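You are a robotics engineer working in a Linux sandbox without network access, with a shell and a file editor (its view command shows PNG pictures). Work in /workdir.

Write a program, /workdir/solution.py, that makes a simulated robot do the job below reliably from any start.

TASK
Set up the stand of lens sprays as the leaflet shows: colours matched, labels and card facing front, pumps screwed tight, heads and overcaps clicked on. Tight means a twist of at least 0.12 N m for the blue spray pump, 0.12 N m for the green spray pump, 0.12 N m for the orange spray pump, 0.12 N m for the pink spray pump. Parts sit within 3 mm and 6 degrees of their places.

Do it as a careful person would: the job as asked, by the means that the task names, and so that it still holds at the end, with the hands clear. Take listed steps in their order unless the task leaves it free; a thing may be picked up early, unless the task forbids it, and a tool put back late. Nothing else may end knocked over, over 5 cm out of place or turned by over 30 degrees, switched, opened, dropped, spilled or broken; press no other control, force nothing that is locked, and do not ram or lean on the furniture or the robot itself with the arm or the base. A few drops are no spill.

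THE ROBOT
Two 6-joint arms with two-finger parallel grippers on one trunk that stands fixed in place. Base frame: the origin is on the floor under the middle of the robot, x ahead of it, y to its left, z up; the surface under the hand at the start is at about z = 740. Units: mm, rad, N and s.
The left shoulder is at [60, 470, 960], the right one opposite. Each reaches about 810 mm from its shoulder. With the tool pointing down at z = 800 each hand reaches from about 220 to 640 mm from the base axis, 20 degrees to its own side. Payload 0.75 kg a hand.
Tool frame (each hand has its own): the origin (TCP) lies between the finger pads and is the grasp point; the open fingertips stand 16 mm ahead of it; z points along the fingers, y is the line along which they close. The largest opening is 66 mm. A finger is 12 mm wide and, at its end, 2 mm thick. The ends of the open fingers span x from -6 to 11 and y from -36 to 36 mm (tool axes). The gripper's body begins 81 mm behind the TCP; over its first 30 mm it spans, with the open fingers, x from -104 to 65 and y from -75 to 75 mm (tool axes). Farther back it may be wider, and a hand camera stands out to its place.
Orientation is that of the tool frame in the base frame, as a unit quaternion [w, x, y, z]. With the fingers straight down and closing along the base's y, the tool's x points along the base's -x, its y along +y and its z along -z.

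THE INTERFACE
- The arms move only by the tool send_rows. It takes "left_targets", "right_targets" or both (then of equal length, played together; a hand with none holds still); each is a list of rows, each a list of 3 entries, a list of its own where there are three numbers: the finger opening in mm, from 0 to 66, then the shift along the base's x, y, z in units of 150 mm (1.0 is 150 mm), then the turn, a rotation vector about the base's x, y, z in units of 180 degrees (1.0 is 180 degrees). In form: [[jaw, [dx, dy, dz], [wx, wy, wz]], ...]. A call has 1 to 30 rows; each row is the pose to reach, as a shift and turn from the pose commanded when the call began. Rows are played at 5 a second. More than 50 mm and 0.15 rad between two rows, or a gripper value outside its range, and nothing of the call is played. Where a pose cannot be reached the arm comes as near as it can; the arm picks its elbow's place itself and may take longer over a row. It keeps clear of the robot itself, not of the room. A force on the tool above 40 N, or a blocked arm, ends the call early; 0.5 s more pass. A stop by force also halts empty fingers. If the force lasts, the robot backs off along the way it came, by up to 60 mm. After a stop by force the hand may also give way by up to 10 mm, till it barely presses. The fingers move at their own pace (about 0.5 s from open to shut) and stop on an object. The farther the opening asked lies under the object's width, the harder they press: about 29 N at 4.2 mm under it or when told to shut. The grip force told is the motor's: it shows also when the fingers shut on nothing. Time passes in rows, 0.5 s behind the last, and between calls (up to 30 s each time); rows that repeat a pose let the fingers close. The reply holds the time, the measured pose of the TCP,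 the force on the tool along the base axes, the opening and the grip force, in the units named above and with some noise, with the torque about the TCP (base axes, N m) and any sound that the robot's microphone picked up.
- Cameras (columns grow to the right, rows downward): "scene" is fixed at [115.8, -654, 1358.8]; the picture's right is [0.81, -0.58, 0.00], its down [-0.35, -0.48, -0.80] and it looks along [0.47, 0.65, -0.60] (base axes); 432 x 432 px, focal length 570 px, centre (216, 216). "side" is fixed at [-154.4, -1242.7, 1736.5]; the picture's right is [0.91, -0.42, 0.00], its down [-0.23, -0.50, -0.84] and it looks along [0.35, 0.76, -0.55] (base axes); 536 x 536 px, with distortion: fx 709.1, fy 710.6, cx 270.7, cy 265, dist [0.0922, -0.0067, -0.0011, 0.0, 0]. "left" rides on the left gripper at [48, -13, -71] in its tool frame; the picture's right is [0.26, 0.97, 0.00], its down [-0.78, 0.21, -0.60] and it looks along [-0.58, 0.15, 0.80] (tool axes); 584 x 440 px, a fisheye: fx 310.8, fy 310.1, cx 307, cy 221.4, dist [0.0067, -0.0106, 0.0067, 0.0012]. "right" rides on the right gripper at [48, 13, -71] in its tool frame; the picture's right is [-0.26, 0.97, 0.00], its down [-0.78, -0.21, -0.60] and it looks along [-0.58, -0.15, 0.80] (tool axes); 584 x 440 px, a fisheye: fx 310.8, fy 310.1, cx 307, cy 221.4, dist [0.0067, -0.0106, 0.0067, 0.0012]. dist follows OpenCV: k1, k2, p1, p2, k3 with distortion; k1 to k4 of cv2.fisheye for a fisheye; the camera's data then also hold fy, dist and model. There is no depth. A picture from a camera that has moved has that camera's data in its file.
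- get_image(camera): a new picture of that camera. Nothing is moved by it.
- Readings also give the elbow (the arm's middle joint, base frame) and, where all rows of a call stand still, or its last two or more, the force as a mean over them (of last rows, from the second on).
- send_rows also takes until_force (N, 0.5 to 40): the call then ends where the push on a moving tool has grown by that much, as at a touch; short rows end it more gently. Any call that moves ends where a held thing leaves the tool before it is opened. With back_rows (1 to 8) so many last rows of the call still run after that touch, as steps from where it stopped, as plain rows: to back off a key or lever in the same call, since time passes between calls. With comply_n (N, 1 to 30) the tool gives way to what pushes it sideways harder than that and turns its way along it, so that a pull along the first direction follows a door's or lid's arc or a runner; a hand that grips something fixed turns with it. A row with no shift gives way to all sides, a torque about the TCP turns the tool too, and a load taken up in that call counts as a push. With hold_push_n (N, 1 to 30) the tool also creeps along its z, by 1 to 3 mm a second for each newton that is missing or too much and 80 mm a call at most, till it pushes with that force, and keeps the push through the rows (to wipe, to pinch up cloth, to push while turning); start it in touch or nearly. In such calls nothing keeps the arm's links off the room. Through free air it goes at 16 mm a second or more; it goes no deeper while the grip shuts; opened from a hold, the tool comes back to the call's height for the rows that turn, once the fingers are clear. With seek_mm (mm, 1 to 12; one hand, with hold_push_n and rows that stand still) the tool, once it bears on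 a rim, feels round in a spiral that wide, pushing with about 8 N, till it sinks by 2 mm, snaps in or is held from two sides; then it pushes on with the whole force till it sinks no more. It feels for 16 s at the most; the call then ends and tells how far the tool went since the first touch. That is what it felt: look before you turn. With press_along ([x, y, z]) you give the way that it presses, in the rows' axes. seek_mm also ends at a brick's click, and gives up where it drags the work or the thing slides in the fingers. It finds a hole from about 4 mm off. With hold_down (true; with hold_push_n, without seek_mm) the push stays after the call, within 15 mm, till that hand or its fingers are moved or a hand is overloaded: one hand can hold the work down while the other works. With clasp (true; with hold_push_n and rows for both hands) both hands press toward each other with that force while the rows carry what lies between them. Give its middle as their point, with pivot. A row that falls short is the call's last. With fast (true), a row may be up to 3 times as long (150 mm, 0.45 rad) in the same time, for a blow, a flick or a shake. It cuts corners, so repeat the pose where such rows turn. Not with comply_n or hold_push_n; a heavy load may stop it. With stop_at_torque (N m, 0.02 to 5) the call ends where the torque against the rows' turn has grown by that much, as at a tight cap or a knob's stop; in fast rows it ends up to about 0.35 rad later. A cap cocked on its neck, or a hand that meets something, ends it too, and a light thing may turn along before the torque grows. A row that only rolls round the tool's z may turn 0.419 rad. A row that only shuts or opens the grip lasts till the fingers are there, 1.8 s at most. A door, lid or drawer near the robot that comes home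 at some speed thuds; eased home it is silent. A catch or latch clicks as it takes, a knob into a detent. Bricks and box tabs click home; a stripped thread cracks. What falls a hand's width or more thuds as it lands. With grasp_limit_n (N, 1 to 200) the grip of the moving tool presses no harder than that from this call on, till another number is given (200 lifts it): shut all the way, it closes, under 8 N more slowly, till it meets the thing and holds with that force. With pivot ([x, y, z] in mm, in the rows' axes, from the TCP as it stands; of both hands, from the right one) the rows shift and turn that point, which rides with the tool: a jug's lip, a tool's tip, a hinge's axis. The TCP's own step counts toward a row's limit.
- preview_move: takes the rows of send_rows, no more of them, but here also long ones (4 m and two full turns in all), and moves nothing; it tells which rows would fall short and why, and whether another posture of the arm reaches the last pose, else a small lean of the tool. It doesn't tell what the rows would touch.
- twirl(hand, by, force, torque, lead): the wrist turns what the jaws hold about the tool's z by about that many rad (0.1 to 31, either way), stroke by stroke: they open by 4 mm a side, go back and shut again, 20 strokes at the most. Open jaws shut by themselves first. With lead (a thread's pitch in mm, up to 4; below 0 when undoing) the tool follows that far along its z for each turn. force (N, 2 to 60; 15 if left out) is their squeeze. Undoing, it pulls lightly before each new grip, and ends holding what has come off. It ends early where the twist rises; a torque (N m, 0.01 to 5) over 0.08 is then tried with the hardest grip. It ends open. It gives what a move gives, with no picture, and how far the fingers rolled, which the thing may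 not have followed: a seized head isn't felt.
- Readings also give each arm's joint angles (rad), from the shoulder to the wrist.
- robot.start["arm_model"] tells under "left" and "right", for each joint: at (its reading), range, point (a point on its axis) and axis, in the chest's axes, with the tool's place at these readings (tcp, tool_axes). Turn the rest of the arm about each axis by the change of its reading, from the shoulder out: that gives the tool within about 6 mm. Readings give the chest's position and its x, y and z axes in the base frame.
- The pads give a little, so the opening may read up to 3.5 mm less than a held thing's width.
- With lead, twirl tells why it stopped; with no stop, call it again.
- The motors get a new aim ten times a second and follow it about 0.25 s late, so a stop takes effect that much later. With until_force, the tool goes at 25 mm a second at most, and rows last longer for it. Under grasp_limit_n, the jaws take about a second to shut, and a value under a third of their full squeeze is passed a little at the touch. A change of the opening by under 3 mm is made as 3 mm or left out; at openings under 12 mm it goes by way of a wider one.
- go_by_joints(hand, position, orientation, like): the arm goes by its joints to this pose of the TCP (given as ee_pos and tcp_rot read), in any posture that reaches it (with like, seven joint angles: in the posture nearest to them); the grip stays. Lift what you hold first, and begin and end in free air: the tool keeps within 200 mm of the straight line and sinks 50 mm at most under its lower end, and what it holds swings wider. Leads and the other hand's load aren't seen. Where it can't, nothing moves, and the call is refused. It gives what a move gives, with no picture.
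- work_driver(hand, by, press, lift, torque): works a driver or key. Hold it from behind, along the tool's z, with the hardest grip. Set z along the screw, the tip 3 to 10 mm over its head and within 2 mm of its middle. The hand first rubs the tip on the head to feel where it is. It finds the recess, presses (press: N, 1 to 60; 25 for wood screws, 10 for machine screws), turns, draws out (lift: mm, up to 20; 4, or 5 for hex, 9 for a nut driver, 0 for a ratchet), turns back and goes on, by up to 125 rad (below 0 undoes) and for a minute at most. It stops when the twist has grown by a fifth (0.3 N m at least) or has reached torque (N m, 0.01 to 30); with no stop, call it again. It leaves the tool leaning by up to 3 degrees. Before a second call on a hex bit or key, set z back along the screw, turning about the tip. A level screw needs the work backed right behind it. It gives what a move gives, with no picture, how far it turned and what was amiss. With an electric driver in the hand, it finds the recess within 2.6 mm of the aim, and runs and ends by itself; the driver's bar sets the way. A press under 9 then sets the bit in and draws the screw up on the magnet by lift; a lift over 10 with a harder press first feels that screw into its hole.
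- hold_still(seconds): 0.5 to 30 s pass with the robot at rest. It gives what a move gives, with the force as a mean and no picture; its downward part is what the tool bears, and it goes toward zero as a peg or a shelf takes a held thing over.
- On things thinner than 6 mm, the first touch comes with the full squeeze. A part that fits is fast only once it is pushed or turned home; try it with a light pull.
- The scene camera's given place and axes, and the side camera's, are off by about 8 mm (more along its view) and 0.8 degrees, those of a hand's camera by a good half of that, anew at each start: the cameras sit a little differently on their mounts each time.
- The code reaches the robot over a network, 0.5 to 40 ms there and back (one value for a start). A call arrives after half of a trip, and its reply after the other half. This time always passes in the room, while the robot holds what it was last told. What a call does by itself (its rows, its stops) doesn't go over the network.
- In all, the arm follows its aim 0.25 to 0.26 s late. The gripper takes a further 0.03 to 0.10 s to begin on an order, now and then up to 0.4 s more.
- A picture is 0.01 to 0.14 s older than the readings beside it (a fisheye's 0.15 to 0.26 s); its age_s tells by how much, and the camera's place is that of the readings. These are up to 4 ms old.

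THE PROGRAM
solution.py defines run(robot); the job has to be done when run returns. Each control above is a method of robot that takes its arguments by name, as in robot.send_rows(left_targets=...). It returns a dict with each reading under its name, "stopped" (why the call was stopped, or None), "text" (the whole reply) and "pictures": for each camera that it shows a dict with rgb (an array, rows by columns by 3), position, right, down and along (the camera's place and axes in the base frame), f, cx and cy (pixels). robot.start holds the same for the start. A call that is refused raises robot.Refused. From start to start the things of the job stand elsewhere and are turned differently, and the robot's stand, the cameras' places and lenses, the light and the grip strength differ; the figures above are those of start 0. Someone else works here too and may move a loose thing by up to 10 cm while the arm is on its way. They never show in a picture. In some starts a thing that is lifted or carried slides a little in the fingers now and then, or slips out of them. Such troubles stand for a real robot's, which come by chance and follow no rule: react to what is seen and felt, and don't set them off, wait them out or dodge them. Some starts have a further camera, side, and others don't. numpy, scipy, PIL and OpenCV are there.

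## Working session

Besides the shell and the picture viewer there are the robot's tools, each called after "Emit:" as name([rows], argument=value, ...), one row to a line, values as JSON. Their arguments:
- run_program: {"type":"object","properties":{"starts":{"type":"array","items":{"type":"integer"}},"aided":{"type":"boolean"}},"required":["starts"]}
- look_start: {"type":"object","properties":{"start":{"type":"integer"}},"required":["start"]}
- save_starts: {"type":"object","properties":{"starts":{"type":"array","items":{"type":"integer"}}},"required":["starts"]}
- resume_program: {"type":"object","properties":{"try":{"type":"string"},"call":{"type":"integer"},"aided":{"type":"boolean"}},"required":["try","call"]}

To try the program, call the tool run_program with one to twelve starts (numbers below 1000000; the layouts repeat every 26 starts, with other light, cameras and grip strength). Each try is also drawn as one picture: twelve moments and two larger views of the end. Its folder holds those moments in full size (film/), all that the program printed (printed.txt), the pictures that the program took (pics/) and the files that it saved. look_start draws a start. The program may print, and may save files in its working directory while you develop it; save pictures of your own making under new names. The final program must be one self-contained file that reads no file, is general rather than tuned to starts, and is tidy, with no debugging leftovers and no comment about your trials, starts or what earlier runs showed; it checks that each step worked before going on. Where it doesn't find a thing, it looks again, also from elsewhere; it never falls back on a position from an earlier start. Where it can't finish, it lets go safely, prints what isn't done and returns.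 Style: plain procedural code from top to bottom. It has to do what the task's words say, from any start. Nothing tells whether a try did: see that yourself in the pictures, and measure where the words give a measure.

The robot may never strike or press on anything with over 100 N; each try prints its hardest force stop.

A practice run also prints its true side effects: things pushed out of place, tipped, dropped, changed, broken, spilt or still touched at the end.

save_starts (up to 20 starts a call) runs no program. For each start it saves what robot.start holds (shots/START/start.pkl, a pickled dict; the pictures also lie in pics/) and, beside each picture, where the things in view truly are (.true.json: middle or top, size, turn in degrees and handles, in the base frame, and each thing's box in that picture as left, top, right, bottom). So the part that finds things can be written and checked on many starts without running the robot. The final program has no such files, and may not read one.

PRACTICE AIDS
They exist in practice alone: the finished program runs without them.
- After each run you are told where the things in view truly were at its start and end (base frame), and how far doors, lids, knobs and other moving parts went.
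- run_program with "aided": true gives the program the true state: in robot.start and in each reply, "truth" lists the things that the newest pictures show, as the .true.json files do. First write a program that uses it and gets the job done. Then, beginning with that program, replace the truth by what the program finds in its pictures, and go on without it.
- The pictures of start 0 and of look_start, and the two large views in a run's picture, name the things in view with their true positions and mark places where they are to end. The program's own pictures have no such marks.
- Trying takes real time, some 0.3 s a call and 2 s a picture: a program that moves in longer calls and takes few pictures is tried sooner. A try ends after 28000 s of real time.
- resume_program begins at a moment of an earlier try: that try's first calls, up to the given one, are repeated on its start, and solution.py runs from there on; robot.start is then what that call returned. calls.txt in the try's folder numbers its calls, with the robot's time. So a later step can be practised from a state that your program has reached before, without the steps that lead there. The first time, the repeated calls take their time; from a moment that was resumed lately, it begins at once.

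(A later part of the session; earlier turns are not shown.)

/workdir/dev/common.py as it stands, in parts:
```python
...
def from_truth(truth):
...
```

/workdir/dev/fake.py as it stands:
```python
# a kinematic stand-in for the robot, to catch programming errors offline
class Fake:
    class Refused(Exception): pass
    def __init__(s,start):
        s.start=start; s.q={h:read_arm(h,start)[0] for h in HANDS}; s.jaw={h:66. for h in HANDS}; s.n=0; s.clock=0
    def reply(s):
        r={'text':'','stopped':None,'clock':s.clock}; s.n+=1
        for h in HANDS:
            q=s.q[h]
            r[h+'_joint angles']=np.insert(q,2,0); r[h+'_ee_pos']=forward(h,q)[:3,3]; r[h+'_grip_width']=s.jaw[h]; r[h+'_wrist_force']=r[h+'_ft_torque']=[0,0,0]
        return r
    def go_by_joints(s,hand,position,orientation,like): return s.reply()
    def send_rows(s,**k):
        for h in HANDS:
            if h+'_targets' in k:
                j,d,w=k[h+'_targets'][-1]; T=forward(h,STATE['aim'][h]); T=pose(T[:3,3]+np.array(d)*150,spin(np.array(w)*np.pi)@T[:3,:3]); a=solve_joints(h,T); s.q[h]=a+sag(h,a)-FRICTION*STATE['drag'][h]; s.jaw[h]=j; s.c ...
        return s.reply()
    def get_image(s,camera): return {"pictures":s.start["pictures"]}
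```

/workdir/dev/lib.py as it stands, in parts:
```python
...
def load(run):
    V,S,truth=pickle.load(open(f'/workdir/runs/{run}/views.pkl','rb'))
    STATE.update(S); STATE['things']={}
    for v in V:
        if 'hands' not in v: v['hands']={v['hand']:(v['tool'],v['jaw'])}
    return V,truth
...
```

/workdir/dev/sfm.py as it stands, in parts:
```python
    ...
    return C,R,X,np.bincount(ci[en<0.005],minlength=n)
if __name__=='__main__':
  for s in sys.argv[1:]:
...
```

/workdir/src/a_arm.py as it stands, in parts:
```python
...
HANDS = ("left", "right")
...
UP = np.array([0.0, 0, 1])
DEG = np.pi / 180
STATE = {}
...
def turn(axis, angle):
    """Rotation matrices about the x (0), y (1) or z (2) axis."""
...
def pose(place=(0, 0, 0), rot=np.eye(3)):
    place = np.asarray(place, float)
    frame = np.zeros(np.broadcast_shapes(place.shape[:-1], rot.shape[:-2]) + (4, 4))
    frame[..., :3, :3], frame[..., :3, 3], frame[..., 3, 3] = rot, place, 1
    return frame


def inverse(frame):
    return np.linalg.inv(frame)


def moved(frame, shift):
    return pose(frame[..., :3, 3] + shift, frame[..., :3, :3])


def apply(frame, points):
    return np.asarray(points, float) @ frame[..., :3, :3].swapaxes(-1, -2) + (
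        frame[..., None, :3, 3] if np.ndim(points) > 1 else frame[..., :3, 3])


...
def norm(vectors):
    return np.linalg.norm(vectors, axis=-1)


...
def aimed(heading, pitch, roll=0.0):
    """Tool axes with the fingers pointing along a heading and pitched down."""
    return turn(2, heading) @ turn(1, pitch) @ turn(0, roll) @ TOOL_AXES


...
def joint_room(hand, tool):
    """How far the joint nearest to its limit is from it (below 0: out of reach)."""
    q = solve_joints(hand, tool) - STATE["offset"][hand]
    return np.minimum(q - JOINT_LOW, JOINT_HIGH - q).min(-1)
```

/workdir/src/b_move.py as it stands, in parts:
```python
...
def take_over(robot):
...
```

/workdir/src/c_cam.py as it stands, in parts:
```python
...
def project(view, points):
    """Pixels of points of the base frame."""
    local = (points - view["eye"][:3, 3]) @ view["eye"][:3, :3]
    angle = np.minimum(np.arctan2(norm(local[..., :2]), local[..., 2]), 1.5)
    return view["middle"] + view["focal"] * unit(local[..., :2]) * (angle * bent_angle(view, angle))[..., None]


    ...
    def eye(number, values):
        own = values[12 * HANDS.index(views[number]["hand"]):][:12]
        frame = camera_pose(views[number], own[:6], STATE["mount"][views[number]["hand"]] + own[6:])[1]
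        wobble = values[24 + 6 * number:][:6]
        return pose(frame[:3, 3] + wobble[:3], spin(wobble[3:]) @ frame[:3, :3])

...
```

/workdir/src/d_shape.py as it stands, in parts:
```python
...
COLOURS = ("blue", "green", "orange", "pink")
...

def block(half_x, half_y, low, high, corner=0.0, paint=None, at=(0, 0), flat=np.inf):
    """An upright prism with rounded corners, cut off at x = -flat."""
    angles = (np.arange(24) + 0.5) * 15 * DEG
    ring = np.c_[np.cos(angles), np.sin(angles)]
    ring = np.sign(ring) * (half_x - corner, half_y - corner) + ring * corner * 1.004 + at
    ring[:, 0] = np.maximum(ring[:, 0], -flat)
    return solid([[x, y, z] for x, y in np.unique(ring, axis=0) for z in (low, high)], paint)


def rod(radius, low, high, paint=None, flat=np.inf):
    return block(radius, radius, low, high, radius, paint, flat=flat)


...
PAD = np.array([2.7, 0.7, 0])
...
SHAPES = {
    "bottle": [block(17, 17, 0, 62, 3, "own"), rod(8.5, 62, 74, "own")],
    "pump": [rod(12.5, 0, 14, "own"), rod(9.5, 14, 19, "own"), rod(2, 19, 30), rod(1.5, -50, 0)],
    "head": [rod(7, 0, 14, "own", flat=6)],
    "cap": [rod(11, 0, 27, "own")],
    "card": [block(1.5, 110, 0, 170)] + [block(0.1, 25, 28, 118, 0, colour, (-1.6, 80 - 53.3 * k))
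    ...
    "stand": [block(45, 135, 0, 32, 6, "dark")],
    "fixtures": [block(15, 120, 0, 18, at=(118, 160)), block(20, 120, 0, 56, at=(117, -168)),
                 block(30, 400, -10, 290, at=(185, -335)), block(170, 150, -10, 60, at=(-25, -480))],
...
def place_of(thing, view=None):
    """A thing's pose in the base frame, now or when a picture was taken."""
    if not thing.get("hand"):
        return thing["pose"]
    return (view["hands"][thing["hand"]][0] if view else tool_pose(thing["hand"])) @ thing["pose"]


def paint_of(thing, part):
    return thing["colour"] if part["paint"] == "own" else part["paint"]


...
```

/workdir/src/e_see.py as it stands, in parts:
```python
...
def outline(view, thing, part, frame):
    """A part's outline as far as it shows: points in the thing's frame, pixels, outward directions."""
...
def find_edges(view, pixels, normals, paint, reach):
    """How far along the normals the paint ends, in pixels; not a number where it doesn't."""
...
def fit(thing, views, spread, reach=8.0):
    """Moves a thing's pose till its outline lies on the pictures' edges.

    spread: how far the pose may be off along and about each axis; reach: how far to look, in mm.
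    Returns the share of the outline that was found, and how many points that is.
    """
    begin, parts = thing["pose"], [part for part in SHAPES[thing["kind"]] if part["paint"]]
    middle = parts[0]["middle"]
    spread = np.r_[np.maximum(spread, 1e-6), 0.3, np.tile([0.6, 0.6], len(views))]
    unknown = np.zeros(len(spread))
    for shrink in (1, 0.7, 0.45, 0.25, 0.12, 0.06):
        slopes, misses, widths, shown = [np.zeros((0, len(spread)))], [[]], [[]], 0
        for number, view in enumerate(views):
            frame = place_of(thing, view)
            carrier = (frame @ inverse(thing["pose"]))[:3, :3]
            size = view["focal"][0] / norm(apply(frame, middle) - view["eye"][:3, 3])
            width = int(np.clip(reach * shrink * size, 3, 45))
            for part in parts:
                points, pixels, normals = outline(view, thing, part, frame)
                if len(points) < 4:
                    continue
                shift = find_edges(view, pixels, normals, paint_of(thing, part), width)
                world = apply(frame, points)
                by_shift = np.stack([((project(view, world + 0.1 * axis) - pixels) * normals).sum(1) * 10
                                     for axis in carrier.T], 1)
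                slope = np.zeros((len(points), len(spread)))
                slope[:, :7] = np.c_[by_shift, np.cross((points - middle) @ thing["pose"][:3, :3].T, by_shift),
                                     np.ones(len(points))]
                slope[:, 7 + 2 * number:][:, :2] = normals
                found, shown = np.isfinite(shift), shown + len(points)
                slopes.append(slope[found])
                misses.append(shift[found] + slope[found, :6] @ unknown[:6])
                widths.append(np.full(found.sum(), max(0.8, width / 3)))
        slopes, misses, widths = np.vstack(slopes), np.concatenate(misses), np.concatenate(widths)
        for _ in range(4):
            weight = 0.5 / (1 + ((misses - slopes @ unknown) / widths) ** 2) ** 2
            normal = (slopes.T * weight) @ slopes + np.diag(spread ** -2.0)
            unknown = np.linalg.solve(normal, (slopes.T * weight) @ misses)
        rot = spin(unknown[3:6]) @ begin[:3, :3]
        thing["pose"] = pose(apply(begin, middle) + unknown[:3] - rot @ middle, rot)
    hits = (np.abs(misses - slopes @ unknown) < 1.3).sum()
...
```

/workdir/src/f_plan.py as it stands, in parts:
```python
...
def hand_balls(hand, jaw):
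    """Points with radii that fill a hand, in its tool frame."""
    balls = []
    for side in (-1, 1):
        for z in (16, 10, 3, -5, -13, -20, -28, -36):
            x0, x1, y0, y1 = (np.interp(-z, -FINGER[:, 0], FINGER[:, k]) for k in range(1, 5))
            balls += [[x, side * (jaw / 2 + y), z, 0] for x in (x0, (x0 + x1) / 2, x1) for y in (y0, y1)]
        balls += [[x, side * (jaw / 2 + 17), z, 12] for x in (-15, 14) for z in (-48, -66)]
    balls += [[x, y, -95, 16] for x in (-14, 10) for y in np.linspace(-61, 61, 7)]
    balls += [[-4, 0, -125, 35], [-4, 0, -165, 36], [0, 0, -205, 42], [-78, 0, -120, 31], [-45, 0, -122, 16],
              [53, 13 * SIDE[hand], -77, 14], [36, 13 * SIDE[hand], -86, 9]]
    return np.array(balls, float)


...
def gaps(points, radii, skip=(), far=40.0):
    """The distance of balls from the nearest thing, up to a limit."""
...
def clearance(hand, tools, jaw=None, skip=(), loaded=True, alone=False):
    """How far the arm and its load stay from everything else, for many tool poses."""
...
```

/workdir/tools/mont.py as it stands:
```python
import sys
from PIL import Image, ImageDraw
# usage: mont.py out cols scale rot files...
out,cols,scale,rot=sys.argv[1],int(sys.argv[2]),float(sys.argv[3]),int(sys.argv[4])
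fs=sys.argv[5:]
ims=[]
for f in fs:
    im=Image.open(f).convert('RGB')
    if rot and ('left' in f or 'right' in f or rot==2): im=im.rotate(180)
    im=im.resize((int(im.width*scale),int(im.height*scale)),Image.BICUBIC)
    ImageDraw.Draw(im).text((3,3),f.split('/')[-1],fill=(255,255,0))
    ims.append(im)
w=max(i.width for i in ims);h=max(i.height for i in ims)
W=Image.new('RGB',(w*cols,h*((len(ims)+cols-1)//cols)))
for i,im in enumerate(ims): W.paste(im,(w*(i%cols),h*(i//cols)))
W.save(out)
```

View /tmp/m.png

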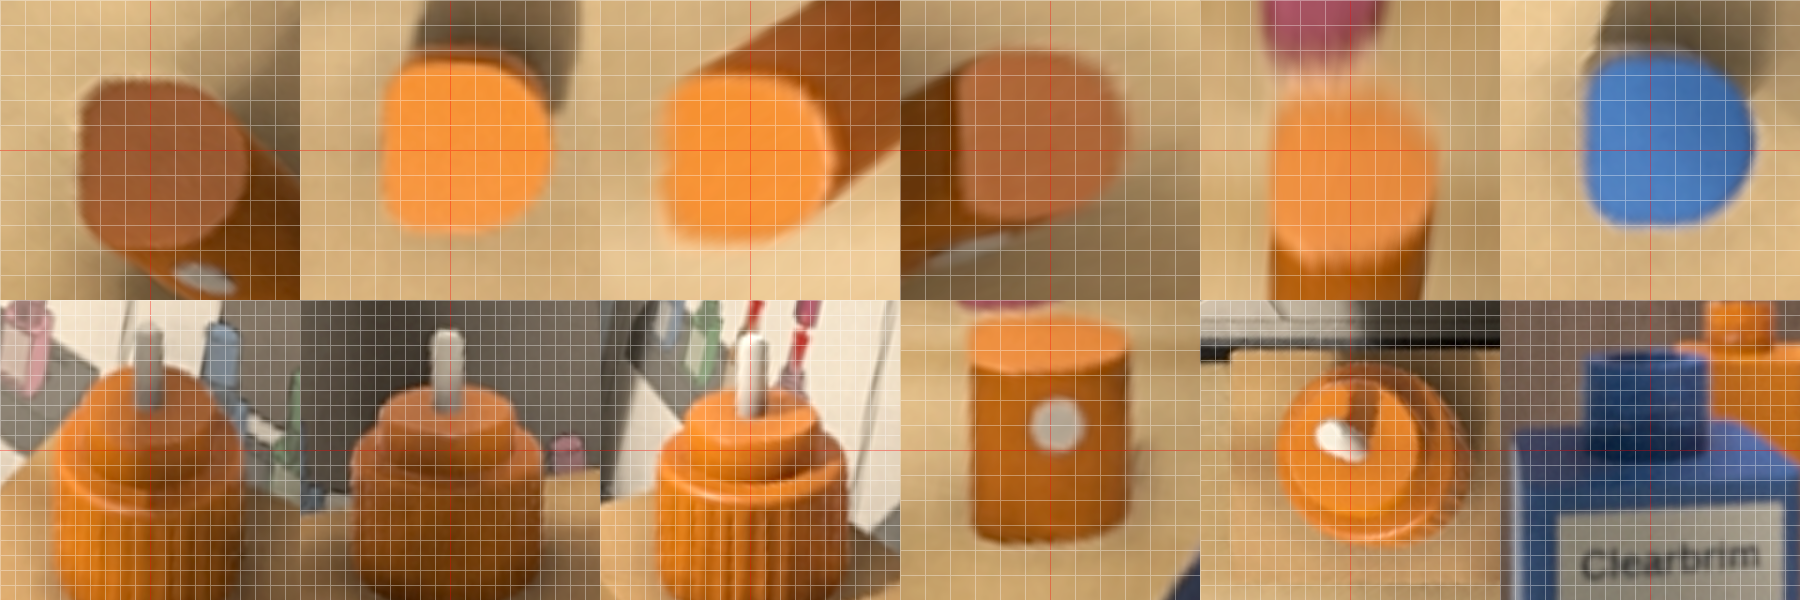

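View /tmp/n.png

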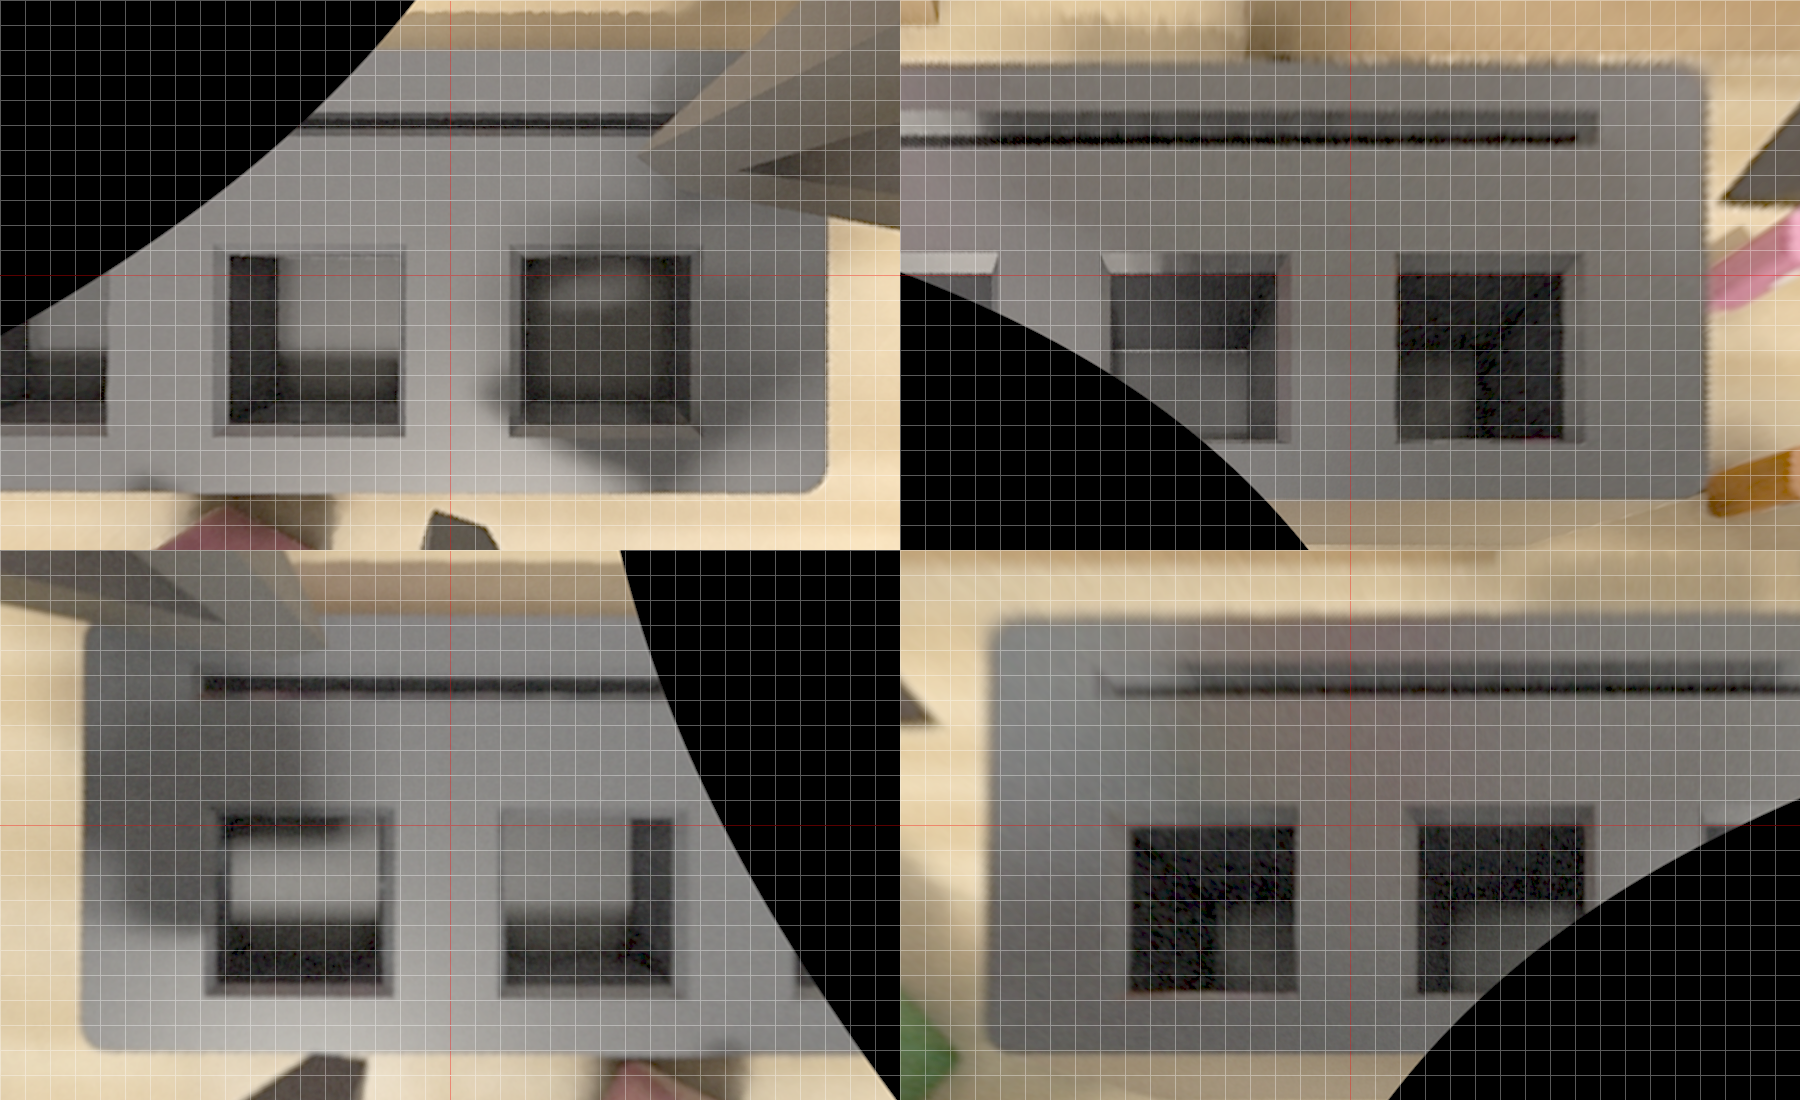

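```bash
cd /workdir && python3 - <<'E'
s=open('src/d_shape.py').read()
s=s.replace('''def block(half_x, half_y, low, high, corner=0.0, paint=None, at=(0, 0), flat=np.inf):
    """An upright prism with rounded corners, cut off at x = -flat."""
    angles = (np.arange(24) + 0.5) * 15 * DEG
    ring = np.c_[np.cos(angles), np.sin(angles)]
    ring = np.sign(ring) * (half_x - corner, half_y - corner) + ring * corner * 1.004 + at
    ring[:, 0] = np.maximum(ring[:, 0], -flat)
''','''def block(half_x, half_y, low, high, corner=0.0, paint=None, at=(0, 0)):
    """An upright prism with rounded corners: one radius, or one for each corner."""
    angles = (np.arange(24) + 0.5) * 15 * DEG
    ring, corner = np.c_[np.cos(angles), np.sin(angles)], np.repeat(np.broadcast_to(corner, 4), 6)[:, None]
    ring = np.sign(ring) * ((half_x, half_y) - corner) + ring * corner * 1.004 + at
''')
s=s.replace('''def rod(radius, low, high, paint=None, flat=np.inf):
    return block(radius, radius, low, high, radius, paint, flat=flat)''','''def rod(radius, low, high, paint=None):
    return block(radius, radius, low, high, radius, paint)''')
s=s.replace('[rod(7, 0, 14, "own", flat=6)]','[block(6.8, 6.8, 0, 14, (2.5, 2.5, 6.8, 6.8), "own")]')
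open('src/d_shape.py','w').write(s)
E
cat > /tmp/h.py <<'E'
exec(open('/workdir/dev/lib.py').read())
from scipy.optimize import least_squares
D=[pickle.load(open(f'runs/{r}/views.pkl','rb')) for r in('007_start24','007_start2')]
MK={'head':(lambda p:[block(p[0],p[1],0,p[2],(p[3],p[3],min(p[:2]),min(p[:2])),'own')],[6.8,6.8,14,2.5]),
 'cap':(lambda p:[rod(p[0],0,p[1],'own')],[11,27]),
 'pump':(lambda p:[rod(p[0],0,p[1],'own'),rod(p[2],p[1],p[3],'own')],[12.5,14,9.2,19]),
 'bottle':(lambda p:[block(p[0],p[0],0,p[1],p[2],'own'),rod(p[3],p[1],p[4],'own')],[17,62,3,8.3,74]),
 'stand':(lambda p:[block(p[0],p[1],0,p[2],p[3],'dark')],[45,135,30,6]),
 'card':(lambda p:[block(1.5,110,0,170)]+[block(.1,p[0],28,p[1],0,c,(-1.6,p[2]*(1.5-k))) for k,c in enumerate(COLOURS)],[25,118,53.3])}
for kind in sys.argv[1:]:
  mk,p=MK[kind]; p=np.array(p,float)
  for it in range(3):
    SHAPES[kind]=mk(p); H=0;g=0; sc=[]
    for V,S,truth in D:
        STATE.update(S); th=STATE['things']
        for k,t in th.items():
            if k[0]!=kind: continue
            vs=[v for v in V if v.get('of')==k]
            if kind in('stand','card'): vs=V[:22]+vs
            if len(vs)<3 or (k==('head','orange') and V is D[1][0]): continue
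            r=fit(t,vs,[3,3,3,0,.03*(kind=='card'),.2*(kind!='pump')],4); sc.append(round(r[0],2))
            for v in vs:
                A=[];b=[]
                for j,part in enumerate(SHAPES[kind]):
                    if not part['paint']: continue
                    P,px,n=outline(v,t,part,t['pose'])
                    if len(P)<4: continue
                    s=find_edges(v,px,n,paint_of(t,part),8); ok=np.isfinite(s); W=apply(t['pose'],P)
                    J=[((project(v,W+.1*a)-px)*n).sum(1)*10 for a in np.eye(3)]
                    for q in range(len(p)):
                        pp=p.copy(); pp[q]+=.05; c0=part['corners']; c1=mk(pp)[j]['corners']
                        if len(c0)!=len(c1): J.append(0*s); continue
                        d=np.array([c1[norm(c1-c).argmin()]-c for c in c0]); w=1/(norm(P[:,None]-c0)+.3)**6; dd=(w@d)/w.sum(1)[:,None]
                        J.append(((project(v,apply(t['pose'],P+dd))-px)*n).sum(1)*20)
                    A.append(np.array(J).T[ok]); b.append(s[ok])
                if not A: continue
                A=np.vstack(A); b=np.concatenate(b); x=np.zeros(A.shape[1])
                for _ in range(4):
                    w=1/(1+((b-A[:,:3]@x[:3])/1.5)**2)**2; x[:3]=np.linalg.solve((A[:,:3].T*w)@A[:,:3]+np.eye(3)*2,(A[:,:3].T*w)@b)
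                N=(A.T*w)@A; N[:3,:3]+=np.eye(3)*2; r=(A.T*w)@b; K=N[3:,:3]@np.linalg.inv(N[:3,:3]); H=H+N[3:,3:]-K@N[:3,3:]; g=g+r[3:]-K@r[:3]
    p=p+np.linalg.solve(H+np.eye(len(p)),g); print(kind,p,np.sqrt(np.diag(np.linalg.inv(H+np.eye(len(p))))),sc)
E
python3 /tmp/h.py head cap pump bottle > /tmp/a.txt 2>&1 & python3 /tmp/h.py stand card; wait; cat /tmp/a.txt
```

```text
stand [ 44.77 134.86  29.96   6.1 ] [0.09 0.11 0.12 0.25] [np.float64(0.7), np.float64(0.76)]
stand [ 44.72 134.82  29.88   6.12] [0.09 0.11 0.12 0.24] [np.float64(0.7), np.float64(0.76)]
stand [ 44.7  134.81  29.81   6.1 ] [0.09 0.11 0.12 0.24] [np.float64(0.7), np.float64(0.76)]
card [ 24.38 117.4   53.57] [0.03 0.07 0.04] [np.float64(0.77), np.float64(0.8)]
card [ 24.26 117.72  53.62] [0.03 0.07 0.04] [np.float64(0.82), np.float64(0.83)]
card [ 24.22 118.12  53.65] [0.03 0.07 0.04] [np.float64(0.83), np.float64(0.84)]
head [ 6.61  6.69 14.01  2.85] [0.07 0.06 0.14 0.27] [np.float64(0.41), np.float64(0.76), np.float64(0.75)]
head [ 6.54  6.68 13.99  3.06] [0.07 0.06 0.13 0.26] [np.float64(0.48), np.float64(0.78), np.float64(0.74)]
head [ 6.54  6.68 13.98  3.19] [0.07 0.06 0.14 0.26] [np.float64(0.44), np.float64(0.76), np.float64(0.72)]
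cap [10.93 26.7 ] [0.04 0.09] [np.float64(0.57), np.float64(0.71), np.float64(0.55), np.float64(0.66)]
cap [10.91 26.63] [0.04 0.09] [np.float64(0.56), np.float64(0.68), np.float64(0.58), np.float64(0.62)]
cap [10.92 26.59] [0.04 0.09] [np.float64(0.55), np.float64(0.68), np.float64(0.58), np.float64(0.63)]
pump [12.59 13.73  8.91 19.15] [0.06 0.34 0.17 0.34] [np.float64(0.86), np.float64(0.48)]
pump [12.57 13.53  8.83 19.04] [0.06 0.34 0.17 0.34] [np.float64(0.87), np.float64(0.44)]
pump [12.57 13.38  8.85 18.9 ] [0.06 0.34 0.15 0.33] [np.float64(0.88), np.float64(0.48)]
bottle [16.68 62.11  3.37  8.2  73.86] [0.11 0.28 0.33 0.08 0.26] [np.float64(0.58), np.float64(0.53)]
bottle [16.6  62.09  3.63  8.2  73.78] [0.1  0.27 0.3  0.08 0.26] [np.float64(0.68), np.float64(0.66)]
bottle [16.6  62.04  3.8   8.21 73.72] [0.1  0.27 0.29 0.08 0.26] [np.float64(0.7), np.float64(0.67)]
```

```bash
cd /workdir && python3 - <<'E'
s=open('src/d_shape.py').read()
a=s.index('    "bottle": ['); b=s.index('    "fixtures"')
s=s[:a]+'''    "bottle": [block(16.7, 16.7, 0, 62, 3.8, "own"), rod(8.2, 62, 74, "own")],
    "pump": [rod(12.5, 0, 13.5, "own"), rod(8.9, 13.5, 19, "own"), rod(2, 19, 30), rod(1.5, -50, 0)],
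    "head": [block(6.7, 6.7, 0, 14, (3, 3, 6.7, 6.7), "own")],
    "cap": [rod(10.95, 0, 26.8, "own")],
    "card": [block(1.5, 110, 0, 170)] + [block(0.1, 24.3, 28, 118, 0, colour, (-1.6, 53.65 * (1.5 - k)))
                                         for k, colour in enumerate(COLOURS)],
    "stand": [block(44.8, 134.9, 0, 30, 6, "dark")],
'''+s[b:]
open('src/d_shape.py','w').write(s)
s=open('src/e_see.py').read()
s=s.replace('''    spread = np.r_[np.maximum(spread, 1e-6), 0.3, np.tile([0.6, 0.6], len(views))]''','''    sizes = np.array([view["focal"][0] / norm(apply(place_of(thing, view), middle) - view["eye"][:3, 3]) for view in views])
    spread = np.r_[np.maximum(spread, 1e-6), 0.3, np.repeat(0.3 + 0.4 * sizes, 2)]''')
s=s.replace('''            size = view["focal"][0] / norm(apply(frame, middle) - view["eye"][:3, 3])
            width = int(np.clip(reach * shrink * size, 3, 45))''','''            width = int(np.clip(max(reach * shrink, 1.5) * sizes[number], 3, 45))''')
s=s.replace('''widths.append(np.full(found.sum(), max(0.8, width / 3)))''','''widths.append(np.full(found.sum(), max(1.0, reach * shrink * sizes[number] / 3)))''')
open('src/e_see.py','w').write(s)
s=open('src/f_plan.py').read()
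s=s.replace('''    return np.array(balls, float)
''','''    balls = np.array(balls, float)
    return balls + np.outer(0.03 * np.maximum(-balls[:, 2], 0), (0, 0, 0, 1)) + (0, PAD[1], 0, 0)
''')
open('src/f_plan.py','w').write(s)
E
cat > src/g_grasp.py <<'E'
# ---------------------------------------------------------------- choosing grasps
# A grasp is the tool's pose in the frame of the thing. Where no single grasp serves at both
# ends of a move, the thing is set down on the way and taken anew.

# height on the thing, depth between the fingers, width, step between headings, cost
HOLDS = {"bottle": [(50, 4, 33.5, 90, 0), (48, 18, 33.5, 90, 3), (70.5, 10.5, 16.5, 15, 5)],
         "pump": [(9.3, 10, 25, 15, 0)],
         "head": [(10, 10, 13.5, 90, 0), (8.5, 13, 13.5, 90, 4)],
         "cap": [(14, 9, 22, 15, 0)]}
LIFT = {"bottle": 38, "pump": 72, "head": 22, "cap": 26, "card": 35}


def grasps_for(kind):
    """Grasps with their widths and costs."""
    found = []
    if kind == "card":
        spots = [(y, 158, np.arange(30, 151, 10)) for y in (0, -45, 45)] + [
            (98, 158, np.arange(0, 61, 10)), (-98, 158, np.arange(120, 181, 10))]
        for y, z, pitches in spots:
            for pitch in pitches * DEG:
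                for rot in aimed(-90 * DEG, pitch, np.array([0, np.pi])):
                    found.append((pose((0, y, z) - rot @ (PAD + (0, 0, 2)), rot), 3, abs(y) / 15))
    for height, depth, width, step, cost in HOLDS.get(kind, ()):
        for heading in np.arange(0, 360, step) * DEG:
            for rot in aimed(heading, np.arange(-175, 181, 5 if step == 90 or heading % (np.pi / 2) < 0.01 else 10) * DEG):
                if width > 30 or kind != "bottle" or rot[2, 2] < 0:
                    found.append((pose(height * UP - rot @ (PAD + (0, 0, depth)), rot), width, cost))
    return [np.array(column) for column in zip(*found)]


def backed_off(tools, share=1.0):
    """Where the open hand waits before it closes in on a grasp."""
    return moved(tools, share * (14 * UP - 30 * tools[..., :3, 2]))


def posture_cost(hand, tools, kind):
    """How awkward tool poses are for taking or setting down; infinite where they can't be had."""
    steep, flipped = np.arcsin(np.clip(-tools[..., 2, 2], -1, 1)) / DEG, tools[..., 2, 0] > 0.3
    fair = (np.abs(tools[..., 2, 1]) < 0.12) & (steep > (-5 if kind == "card" else 28))
    room = np.min([joint_room(hand, t) for t in (tools[fair], moved(tools[fair], LIFT[kind] * UP), backed_off(tools[fair]))], 0)
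    cost = np.full(fair.shape, np.inf)
    cost[fair] = np.where(room > 0, 5 * np.maximum(1 - room / 0.3, 0) ** 2, np.inf)
    return cost + ((steep - 62) / (40 if kind == "card" else 18)) ** 2 + 3 * flipped


def crowding_cost(hand, tools, widths, thing, at_rest):
    """The cost of coming near to other things on the way in and out of grasps."""
    cost = np.zeros(len(tools))
    for width in np.unique(widths):
        own = tools[widths == width]
        ways = np.concatenate([own, backed_off(own, 0.4), backed_off(own)])
        gap = clearance(hand, ways, min(width + (26 if at_rest is None else 12), 66), () if at_rest else (thing,), False, True)
        gap = np.minimum(gap.reshape(3, -1).min(0), clearance(hand, moved(own, LIFT[thing["kind"]] * UP), width, (thing,), False, True))
        cost[widths == width] = np.where(gap > 0.5, 2 * np.maximum(1 - gap / 4, 0), np.inf)
    return cost


def resting(kind, place, rot):
    """The pose of a thing that rests, turned so, with its middle over a place."""
    parts = SHAPES[kind]
    low = min((part["corners"] @ rot.T)[:, 2].min() for part in parts)
    return pose(np.asarray(place) - (rot @ parts[0]["middle"]) * (1, 1, 0) - low * UP, rot)


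def free_spots(thing, count=6):
    """Places on the mat with room around them."""
    grid = np.array([(x, y, 0) for x in np.arange(-160, 70, 15) for y in np.arange(-250, 251, 15)], float)
    spots = apply(STATE["things"]["mat", None]["pose"], grid)
    room = gaps(spots + 12 * UP, 0, (thing, STATE["things"]["mat", None]), 90.0)
    merit, chosen = room - 0.12 * np.abs(spots[:, 1]) - 0.1 * np.abs(spots[:, 0] - 400), []
    merit[room < (45 if thing["kind"] == "bottle" else 28)] = -np.inf
    while len(chosen) < count and merit.max() > -np.inf:
        chosen.append(spots[merit.argmax()])
        merit[norm(spots - chosen[-1]) < 75] = -np.inf
    return chosen


def is_upright(thing):
    return place_of(thing)[2, 2] > 0.9


def turned(frame, step):
    """A pose turned about its own z in all steps of so many degrees."""
    return list(frame @ pose(rot=turn(2, np.arange(0, 360, step) * DEG)))


def way_stations(thing):
    """Poses in which a thing may be set down on its way."""
    kind, stations = thing["kind"], []
    rots = [] if kind in ("pump", "card") else [np.eye(3)]
    if not is_upright(thing) and kind != "card":
        rots += list(turn(1, np.pi / 2) @ turn(2, np.arange(4) * np.pi / 2))
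    for spot in free_spots(thing) if rots else ():
        stations += [resting(kind, spot, turn(2, yaw) @ rot) for rot in rots for yaw in np.arange(0, 360, 30) * DEG]
    return stations


def plan_move(thing, goals, stations=()):
    """The first leg of the best way to a goal: hand, grasp, width, both end poses, and whether it ends there."""
    kind, frame = thing["kind"], place_of(thing)
    middle = apply(frame, SHAPES[kind][0]["middle"])
    askew = np.array([0, -7, 7, -14, 14, -21, 21] if kind in ("bottle", "card") else [0])
    starts = [pose(middle) @ pose(rot=turn(2, angle * DEG)) @ pose(-middle) @ frame for angle in askew]
    grasps, widths, extra = grasps_for(kind)
    poses = np.array(starts + list(goals) + list(stations))
    if kind == "card":
        poses = poses
    tools = poses[:, None] @ grasps
    if kind == "card":
        tools[:len(starts), :, :3, 3] = tools[0, :, :3, 3]
    cost = np.hstack([posture_cost(hand, tools, kind) + extra / 2 for hand in HANDS])
    first, last = len(starts), len(starts) + len(goals)
    cost[:first] += (np.abs(askew) / 1.6)[:, None]
    checked = np.zeros(len(poses), bool)
    while True:
        onward = np.where((np.arange(len(poses)) >= first) & (np.arange(len(poses)) < last), 0, np.inf)
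        for _ in range(4):
            by_grasp = (cost + onward[:, None]).min(0)
            onward[last:] = (cost[last:] + by_grasp).min(1) + 7
        if not np.isfinite((cost[:first] + by_grasp).min()):
            return None
        rows, columns = [(cost[:first] + by_grasp).min(1).argmin()], []
        while not first <= rows[-1] < last:
            columns.append((cost[rows[-1]] + by_grasp).argmin())
            rows.append((cost[:, columns[-1]] + onward).argmin())
        if checked[rows].all():
            break
        for row in np.array(rows)[~checked[rows]]:
            checked[row] = True
            for hand, part in zip(HANDS, np.split(cost[row], 2)):
                fair = np.isfinite(part)
                part[fair] += crowding_cost(hand, tools[row, fair], widths[fair], thing, None if 0 < row < first else row == 0)
    number, k = divmod(columns[0], len(grasps))
    STATE["dbg"] = [(HANDS[c // len(grasps)], widths[c % len(grasps)], [(np.round(np.array([np.arctan2(t[1, 2], t[0, 2]), np.arcsin(-t[2, 2])]) / DEG).tolist(), "F" * int(t[2, 0] > .3), round(float(cost[r, c]), 1)) for r in rows[i:i + 2] for t in [tools[r, c % len(grasps)]]]) for i, c in enumerate(columns)], askew[rows[0]]
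    return {"hand": HANDS[number], "grasp": grasps[k], "width": widths[k], "take": inverse(frame) @ tools[rows[0], k],
            "goal": poses[rows[1]], "last": rows[1] < last, "askew": rows[0] > 0}
E
cat > dev/plantest.py <<'E'
exec(open('/workdir/dev/lib.py').read()); exec(open('/workdir/dev/fake.py').read())
import json
def world(n):
    S=pickle.load(open(f'shots/{n}/start.pkl','rb')); take_over(Fake(S)); tr={}
    for f in glob.glob(f'shots/{n}/pics/*.true.json'):
        for t in json.load(open(f))['things']: tr[t['name']]=t
    STATE['things']=from_truth(tr.values()); return STATE['things']
def seat(col): return STATE['things']['stand',None]['pose']@pose((-14,90-60*COLOURS.index(col),6))
if __name__=='__main__':
  for n in map(int,sys.argv[1:]):
    th=world(n); print('==',n,th['card',None]['pose'][:2,3])
    todo=[c for c in COLOURS if ('bottle',c) in th]; todo.sort(key=lambda c:th['bottle',c]['pose'][0,3]>th['card',None]['pose'][0,3])
    for c in todo:
        t=th['bottle',c]; t0=time.time(); p=plan_move(t,[seat(c)],way_stations(t)); hid=t['pose'][0,3]>th['card',None]['pose'][0,3]
        if p is None and hid:
            card=th.pop(('card',None)); p=plan_move(t,[seat(c)],way_stations(t)); th['card',None]=card; print(' NEEDS CARD AWAY',end='')
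        if hid or p is None or len(STATE['dbg'][0])>2 or max(x[2] for l in STATE['dbg'][0] for x in l[2])>6: print(' ',c,t['pose'][:2,3].round(),p and str(STATE['dbg']).replace('np.float64','').replace('np.int64',''),round(time.time()-t0,1))
        t['pose']=seat(c)
    p=plan_move(th['card',None],[th['stand',None]['pose']@pose((30,0,10))]); print('  card',p and (p['grasp'][:3,3].round(),str(STATE['dbg']).replace('np.float64','').replace('np.int64','')))
E
python3 dev/plantest.py $(seq 0 12) > /tmp/a.txt 2>&1 & python3 dev/plantest.py $(seq 13 25) > /tmp/b.txt 2>&1; wait; cat /tmp/a.txt /tmp/b.txt
```

```text
== 0 [640. 180.]
 NEEDS CARD AWAY  green [692. 185.] None 1.3
  card (array([ -1.,  45., 161.]), "([('left', (3), [([-90.0, 30.0], '', 3.1), ([-90.0, 30.0], '', 2.1)])], (0))")
== 1 [590. 130.]
 NEEDS CARD AWAY  pink [642. 106.] ([('left', (33.5), [([-28.0, 50.0], '', 1.0), ([-0.0, 50.0], '', 0.4)]), ('right', (33.5), [([-0.0, 60.0], '', 0.0), ([90.0, 60.0], '', 0.0)])], (0)) 1.4
  card (array([ -1.,  44., 161.]), "([('left', (3), [([-90.0, 50.0], '', 1.6), ([-90.0, 50.0], '', 1.6)])], (0))")
== 2 [590. 180.]
  card (array([ -1.,  -1., 161.]), "([('left', (3), [([-90.0, 60.0], '', 0.0), ([-90.0, 60.0], '', 0.3)])], (0))")
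== 3 [590. 130.]
 NEEDS CARD AWAY  pink [641. 158.] ([('left', (33.5), [([-13.0, 55.0], '', 0.3), ([-30.0, 55.0], '', 0.2)]), ('right', (33.5), [([150.0, 60.0], '', 0.0), ([0.0, 60.0], '', 0.0)])], (0)) 1.7
  card (array([ -1.,  44., 161.]), "([('left', (3), [([-90.0, 50.0], '', 1.6), ([-90.0, 50.0], '', 1.6)])], (0))")
== 4 [590. 230.]
  card (array([ -1.,  -1., 161.]), "([('left', (3), [([-90.0, 60.0], '', 0.0), ([-90.0, 60.0], '', 0.0)])], (0))")
== 5 [590. 130.]
  card (array([ -1.,  44., 161.]), "([('left', (3), [([-90.0, 50.0], '', 1.6), ([-90.0, 50.0], '', 1.6)])], (0))")
== 6 [690. 130.]
  card (array([ -1.,  99., 161.]), "([('left', (3), [([-76.0, 20.0], '', 15.2), ([-90.0, 20.0], '', 5.7)])], (14))")
== 7 [640. 180.]
 NEEDS CARD AWAY  green [707. 187.] ([('left', (33.5), [([5.0, 45.0], '', 4.8), ([30.0, 45.0], '', 0.9)]), ('left', (33.5), [([-150.0, 60.0], '', 0.0), ([0.0, 60.0], '', 0.0)])], (0)) 1.5
  card (array([ -1.,  45., 161.]), "([('left', (3), [([-90.0, 30.0], '', 3.1), ([-90.0, 30.0], '', 2.1)])], (0))")
== 8 [590. 180.]
  card (array([ -1.,  -1., 161.]), "([('left', (3), [([-90.0, 60.0], '', 0.0), ([-90.0, 60.0], '', 0.3)])], (0))")
== 9 [590. 180.]
  card (array([ -1.,  -1., 161.]), "([('left', (3), [([-90.0, 60.0], '', 0.0), ([-90.0, 60.0], '', 0.3)])], (0))")
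== 10 [590. 130.]
  card (array([ -1.,  44., 161.]), "([('left', (3), [([-90.0, 50.0], '', 1.6), ([-90.0, 50.0], '', 1.6)])], (0))")
== 11 [590. 230.]
 NEEDS CARD AWAY  pink [683. 174.] ([('left', (16.5), [([-46.0, 55.0], '', 5.3), ([60.0, 55.0], '', 2.7)]), ('right', (33.5), [([90.0, 60.0], '', 0.0), ([90.0, 60.0], '', 0.0)])], (0)) 1.4
  card (array([ -1.,  -1., 161.]), "([('left', (3), [([-90.0, 60.0], '', 0.0), ([-90.0, 60.0], '', 0.0)])], (0))")
== 12 [640.  80.]
  card (array([ -1.,  98., 161.]), "([('left', (3), [([-90.0, 30.0], '', 6.4), ([-90.0, 30.0], '', 3.9)])], (0))")
== 13 [590. 230.]
  card (array([ -1.,  -1., 161.]), "([('left', (3), [([-90.0, 60.0], '', 0.0), ([-90.0, 60.0], '', 0.0)])], (0))")
== 14 [690. 130.]
  card (array([ -1.,  99., 161.]), "([('left', (3), [([-76.0, 20.0], '', 15.2), ([-90.0, 20.0], '', 5.7)])], (14))")
== 15 [690.  80.]
  card None
== 16 [590. 230.]
  card (array([ -1.,  -1., 161.]), "([('left', (3), [([-90.0, 60.0], '', 0.0), ([-90.0, 60.0], '', 0.0)])], (0))")
== 17 [590. 230.]
  card (array([ -1.,  -1., 161.]), "([('left', (3), [([-90.0, 60.0], '', 0.0), ([-90.0, 60.0], '', 0.0)])], (0))")
== 18 [640. 130.]
 NEEDS CARD AWAY  green [682. 160.] None 1.6
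  card (array([ -1.,  45., 161.]), "([('left', (3), [([-90.0, 30.0], '', 5.0), ([-90.0, 30.0], '', 2.2)])], (0))")
== 19 [690. 130.]
  card (array([ -1.,  99., 161.]), "([('left', (3), [([-76.0, 20.0], '', 15.2), ([-90.0, 20.0], '', 5.7)])], (14))")
== 20 [640. 230.]
 NEEDS CARD AWAY  green [727. 229.] ([('left', (16.5), [([-42.0, 45.0], '', 6.2), ([45.0, 45.0], '', 5.6)])], (0)) 1.1
  card (array([ -1.,  45., 161.]), "([('left', (3), [([-90.0, 40.0], '', 2.6), ([-90.0, 40.0], '', 1.8)])], (0))")
== 21 [590.  80.]
 NEEDS CARD AWAY  green [668.  86.] ([('left', (33.5), [([-46.0, 45.0], '', 4.1), ([-150.0, 45.0], '', 0.9)]), ('right', (33.5), [([30.0, 60.0], '', 0.0), ([0.0, 60.0], '', 0.0)])], (0)) 1.7
  card (array([ -1.,  45., 161.]), "([('left', (3), [([-90.0, 40.0], '', 1.8), ([-90.0, 40.0], '', 1.8)])], (0))")
== 22 [590. 180.]
 NEEDS CARD AWAY  orange [675. 150.] ([('left', (33.5), [([-2.0, 45.0], '', 3.2), ([0.0, 45.0], '', 2.4)])], (0)) 1.3
  card (array([ -1.,  -1., 161.]), "([('left', (3), [([-90.0, 60.0], '', 0.0), ([-90.0, 60.0], '', 0.3)])], (0))")
== 23 [590. 130.]
 NEEDS CARD AWAY  pink [670. 170.] ([('left', (33.5), [([-41.0, 55.0], '', 1.1), ([-30.0, 55.0], '', 0.2)]), ('right', (33.5), [([150.0, 60.0], '', 0.0), ([0.0, 60.0], '', 0.0)])], (0)) 1.5
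  card (array([ -1.,  44., 161.]), "([('left', (3), [([-90.0, 50.0], '', 1.6), ([-90.0, 50.0], '', 1.6)])], (0))")
== 24 [640. 180.]
  card (array([ -1.,  45., 161.]), "([('left', (3), [([-90.0, 30.0], '', 3.1), ([-90.0, 30.0], '', 2.1)])], (0))")
== 25 [640.  80.]
  card (array([ -1.,  98., 161.]), "([('left', (3), [([-90.0, 30.0], '', 6.4), ([-90.0, 30.0], '', 3.9)])], (0))")
```

```bash
cd /workdir && cat > /tmp/h.py <<'E'
exec(open('/workdir/dev/lib.py').read())
V,S,truth=pickle.load(open('runs/007_start24/views.pkl','rb')); STATE.update(S); th=STATE['things']
V2,S2,truth=pickle.load(open('runs/007_start2/views.pkl','rb'))
ims=[v['rgb'][::-1,::-1] for v in (V[54],V[55],V[56],V2[54],V2[55],V2[56])]
grid(ims,3)
E
python3 /tmp/h.py; python3 tools/mont.py /tmp/n.png 4 0.9 1 shots/0/pics/000_scene.png shots/0/pics/000_side.png shots/18/pics/000_scene.png shots/18/pics/000_side.png
```

```text
(no output)
```

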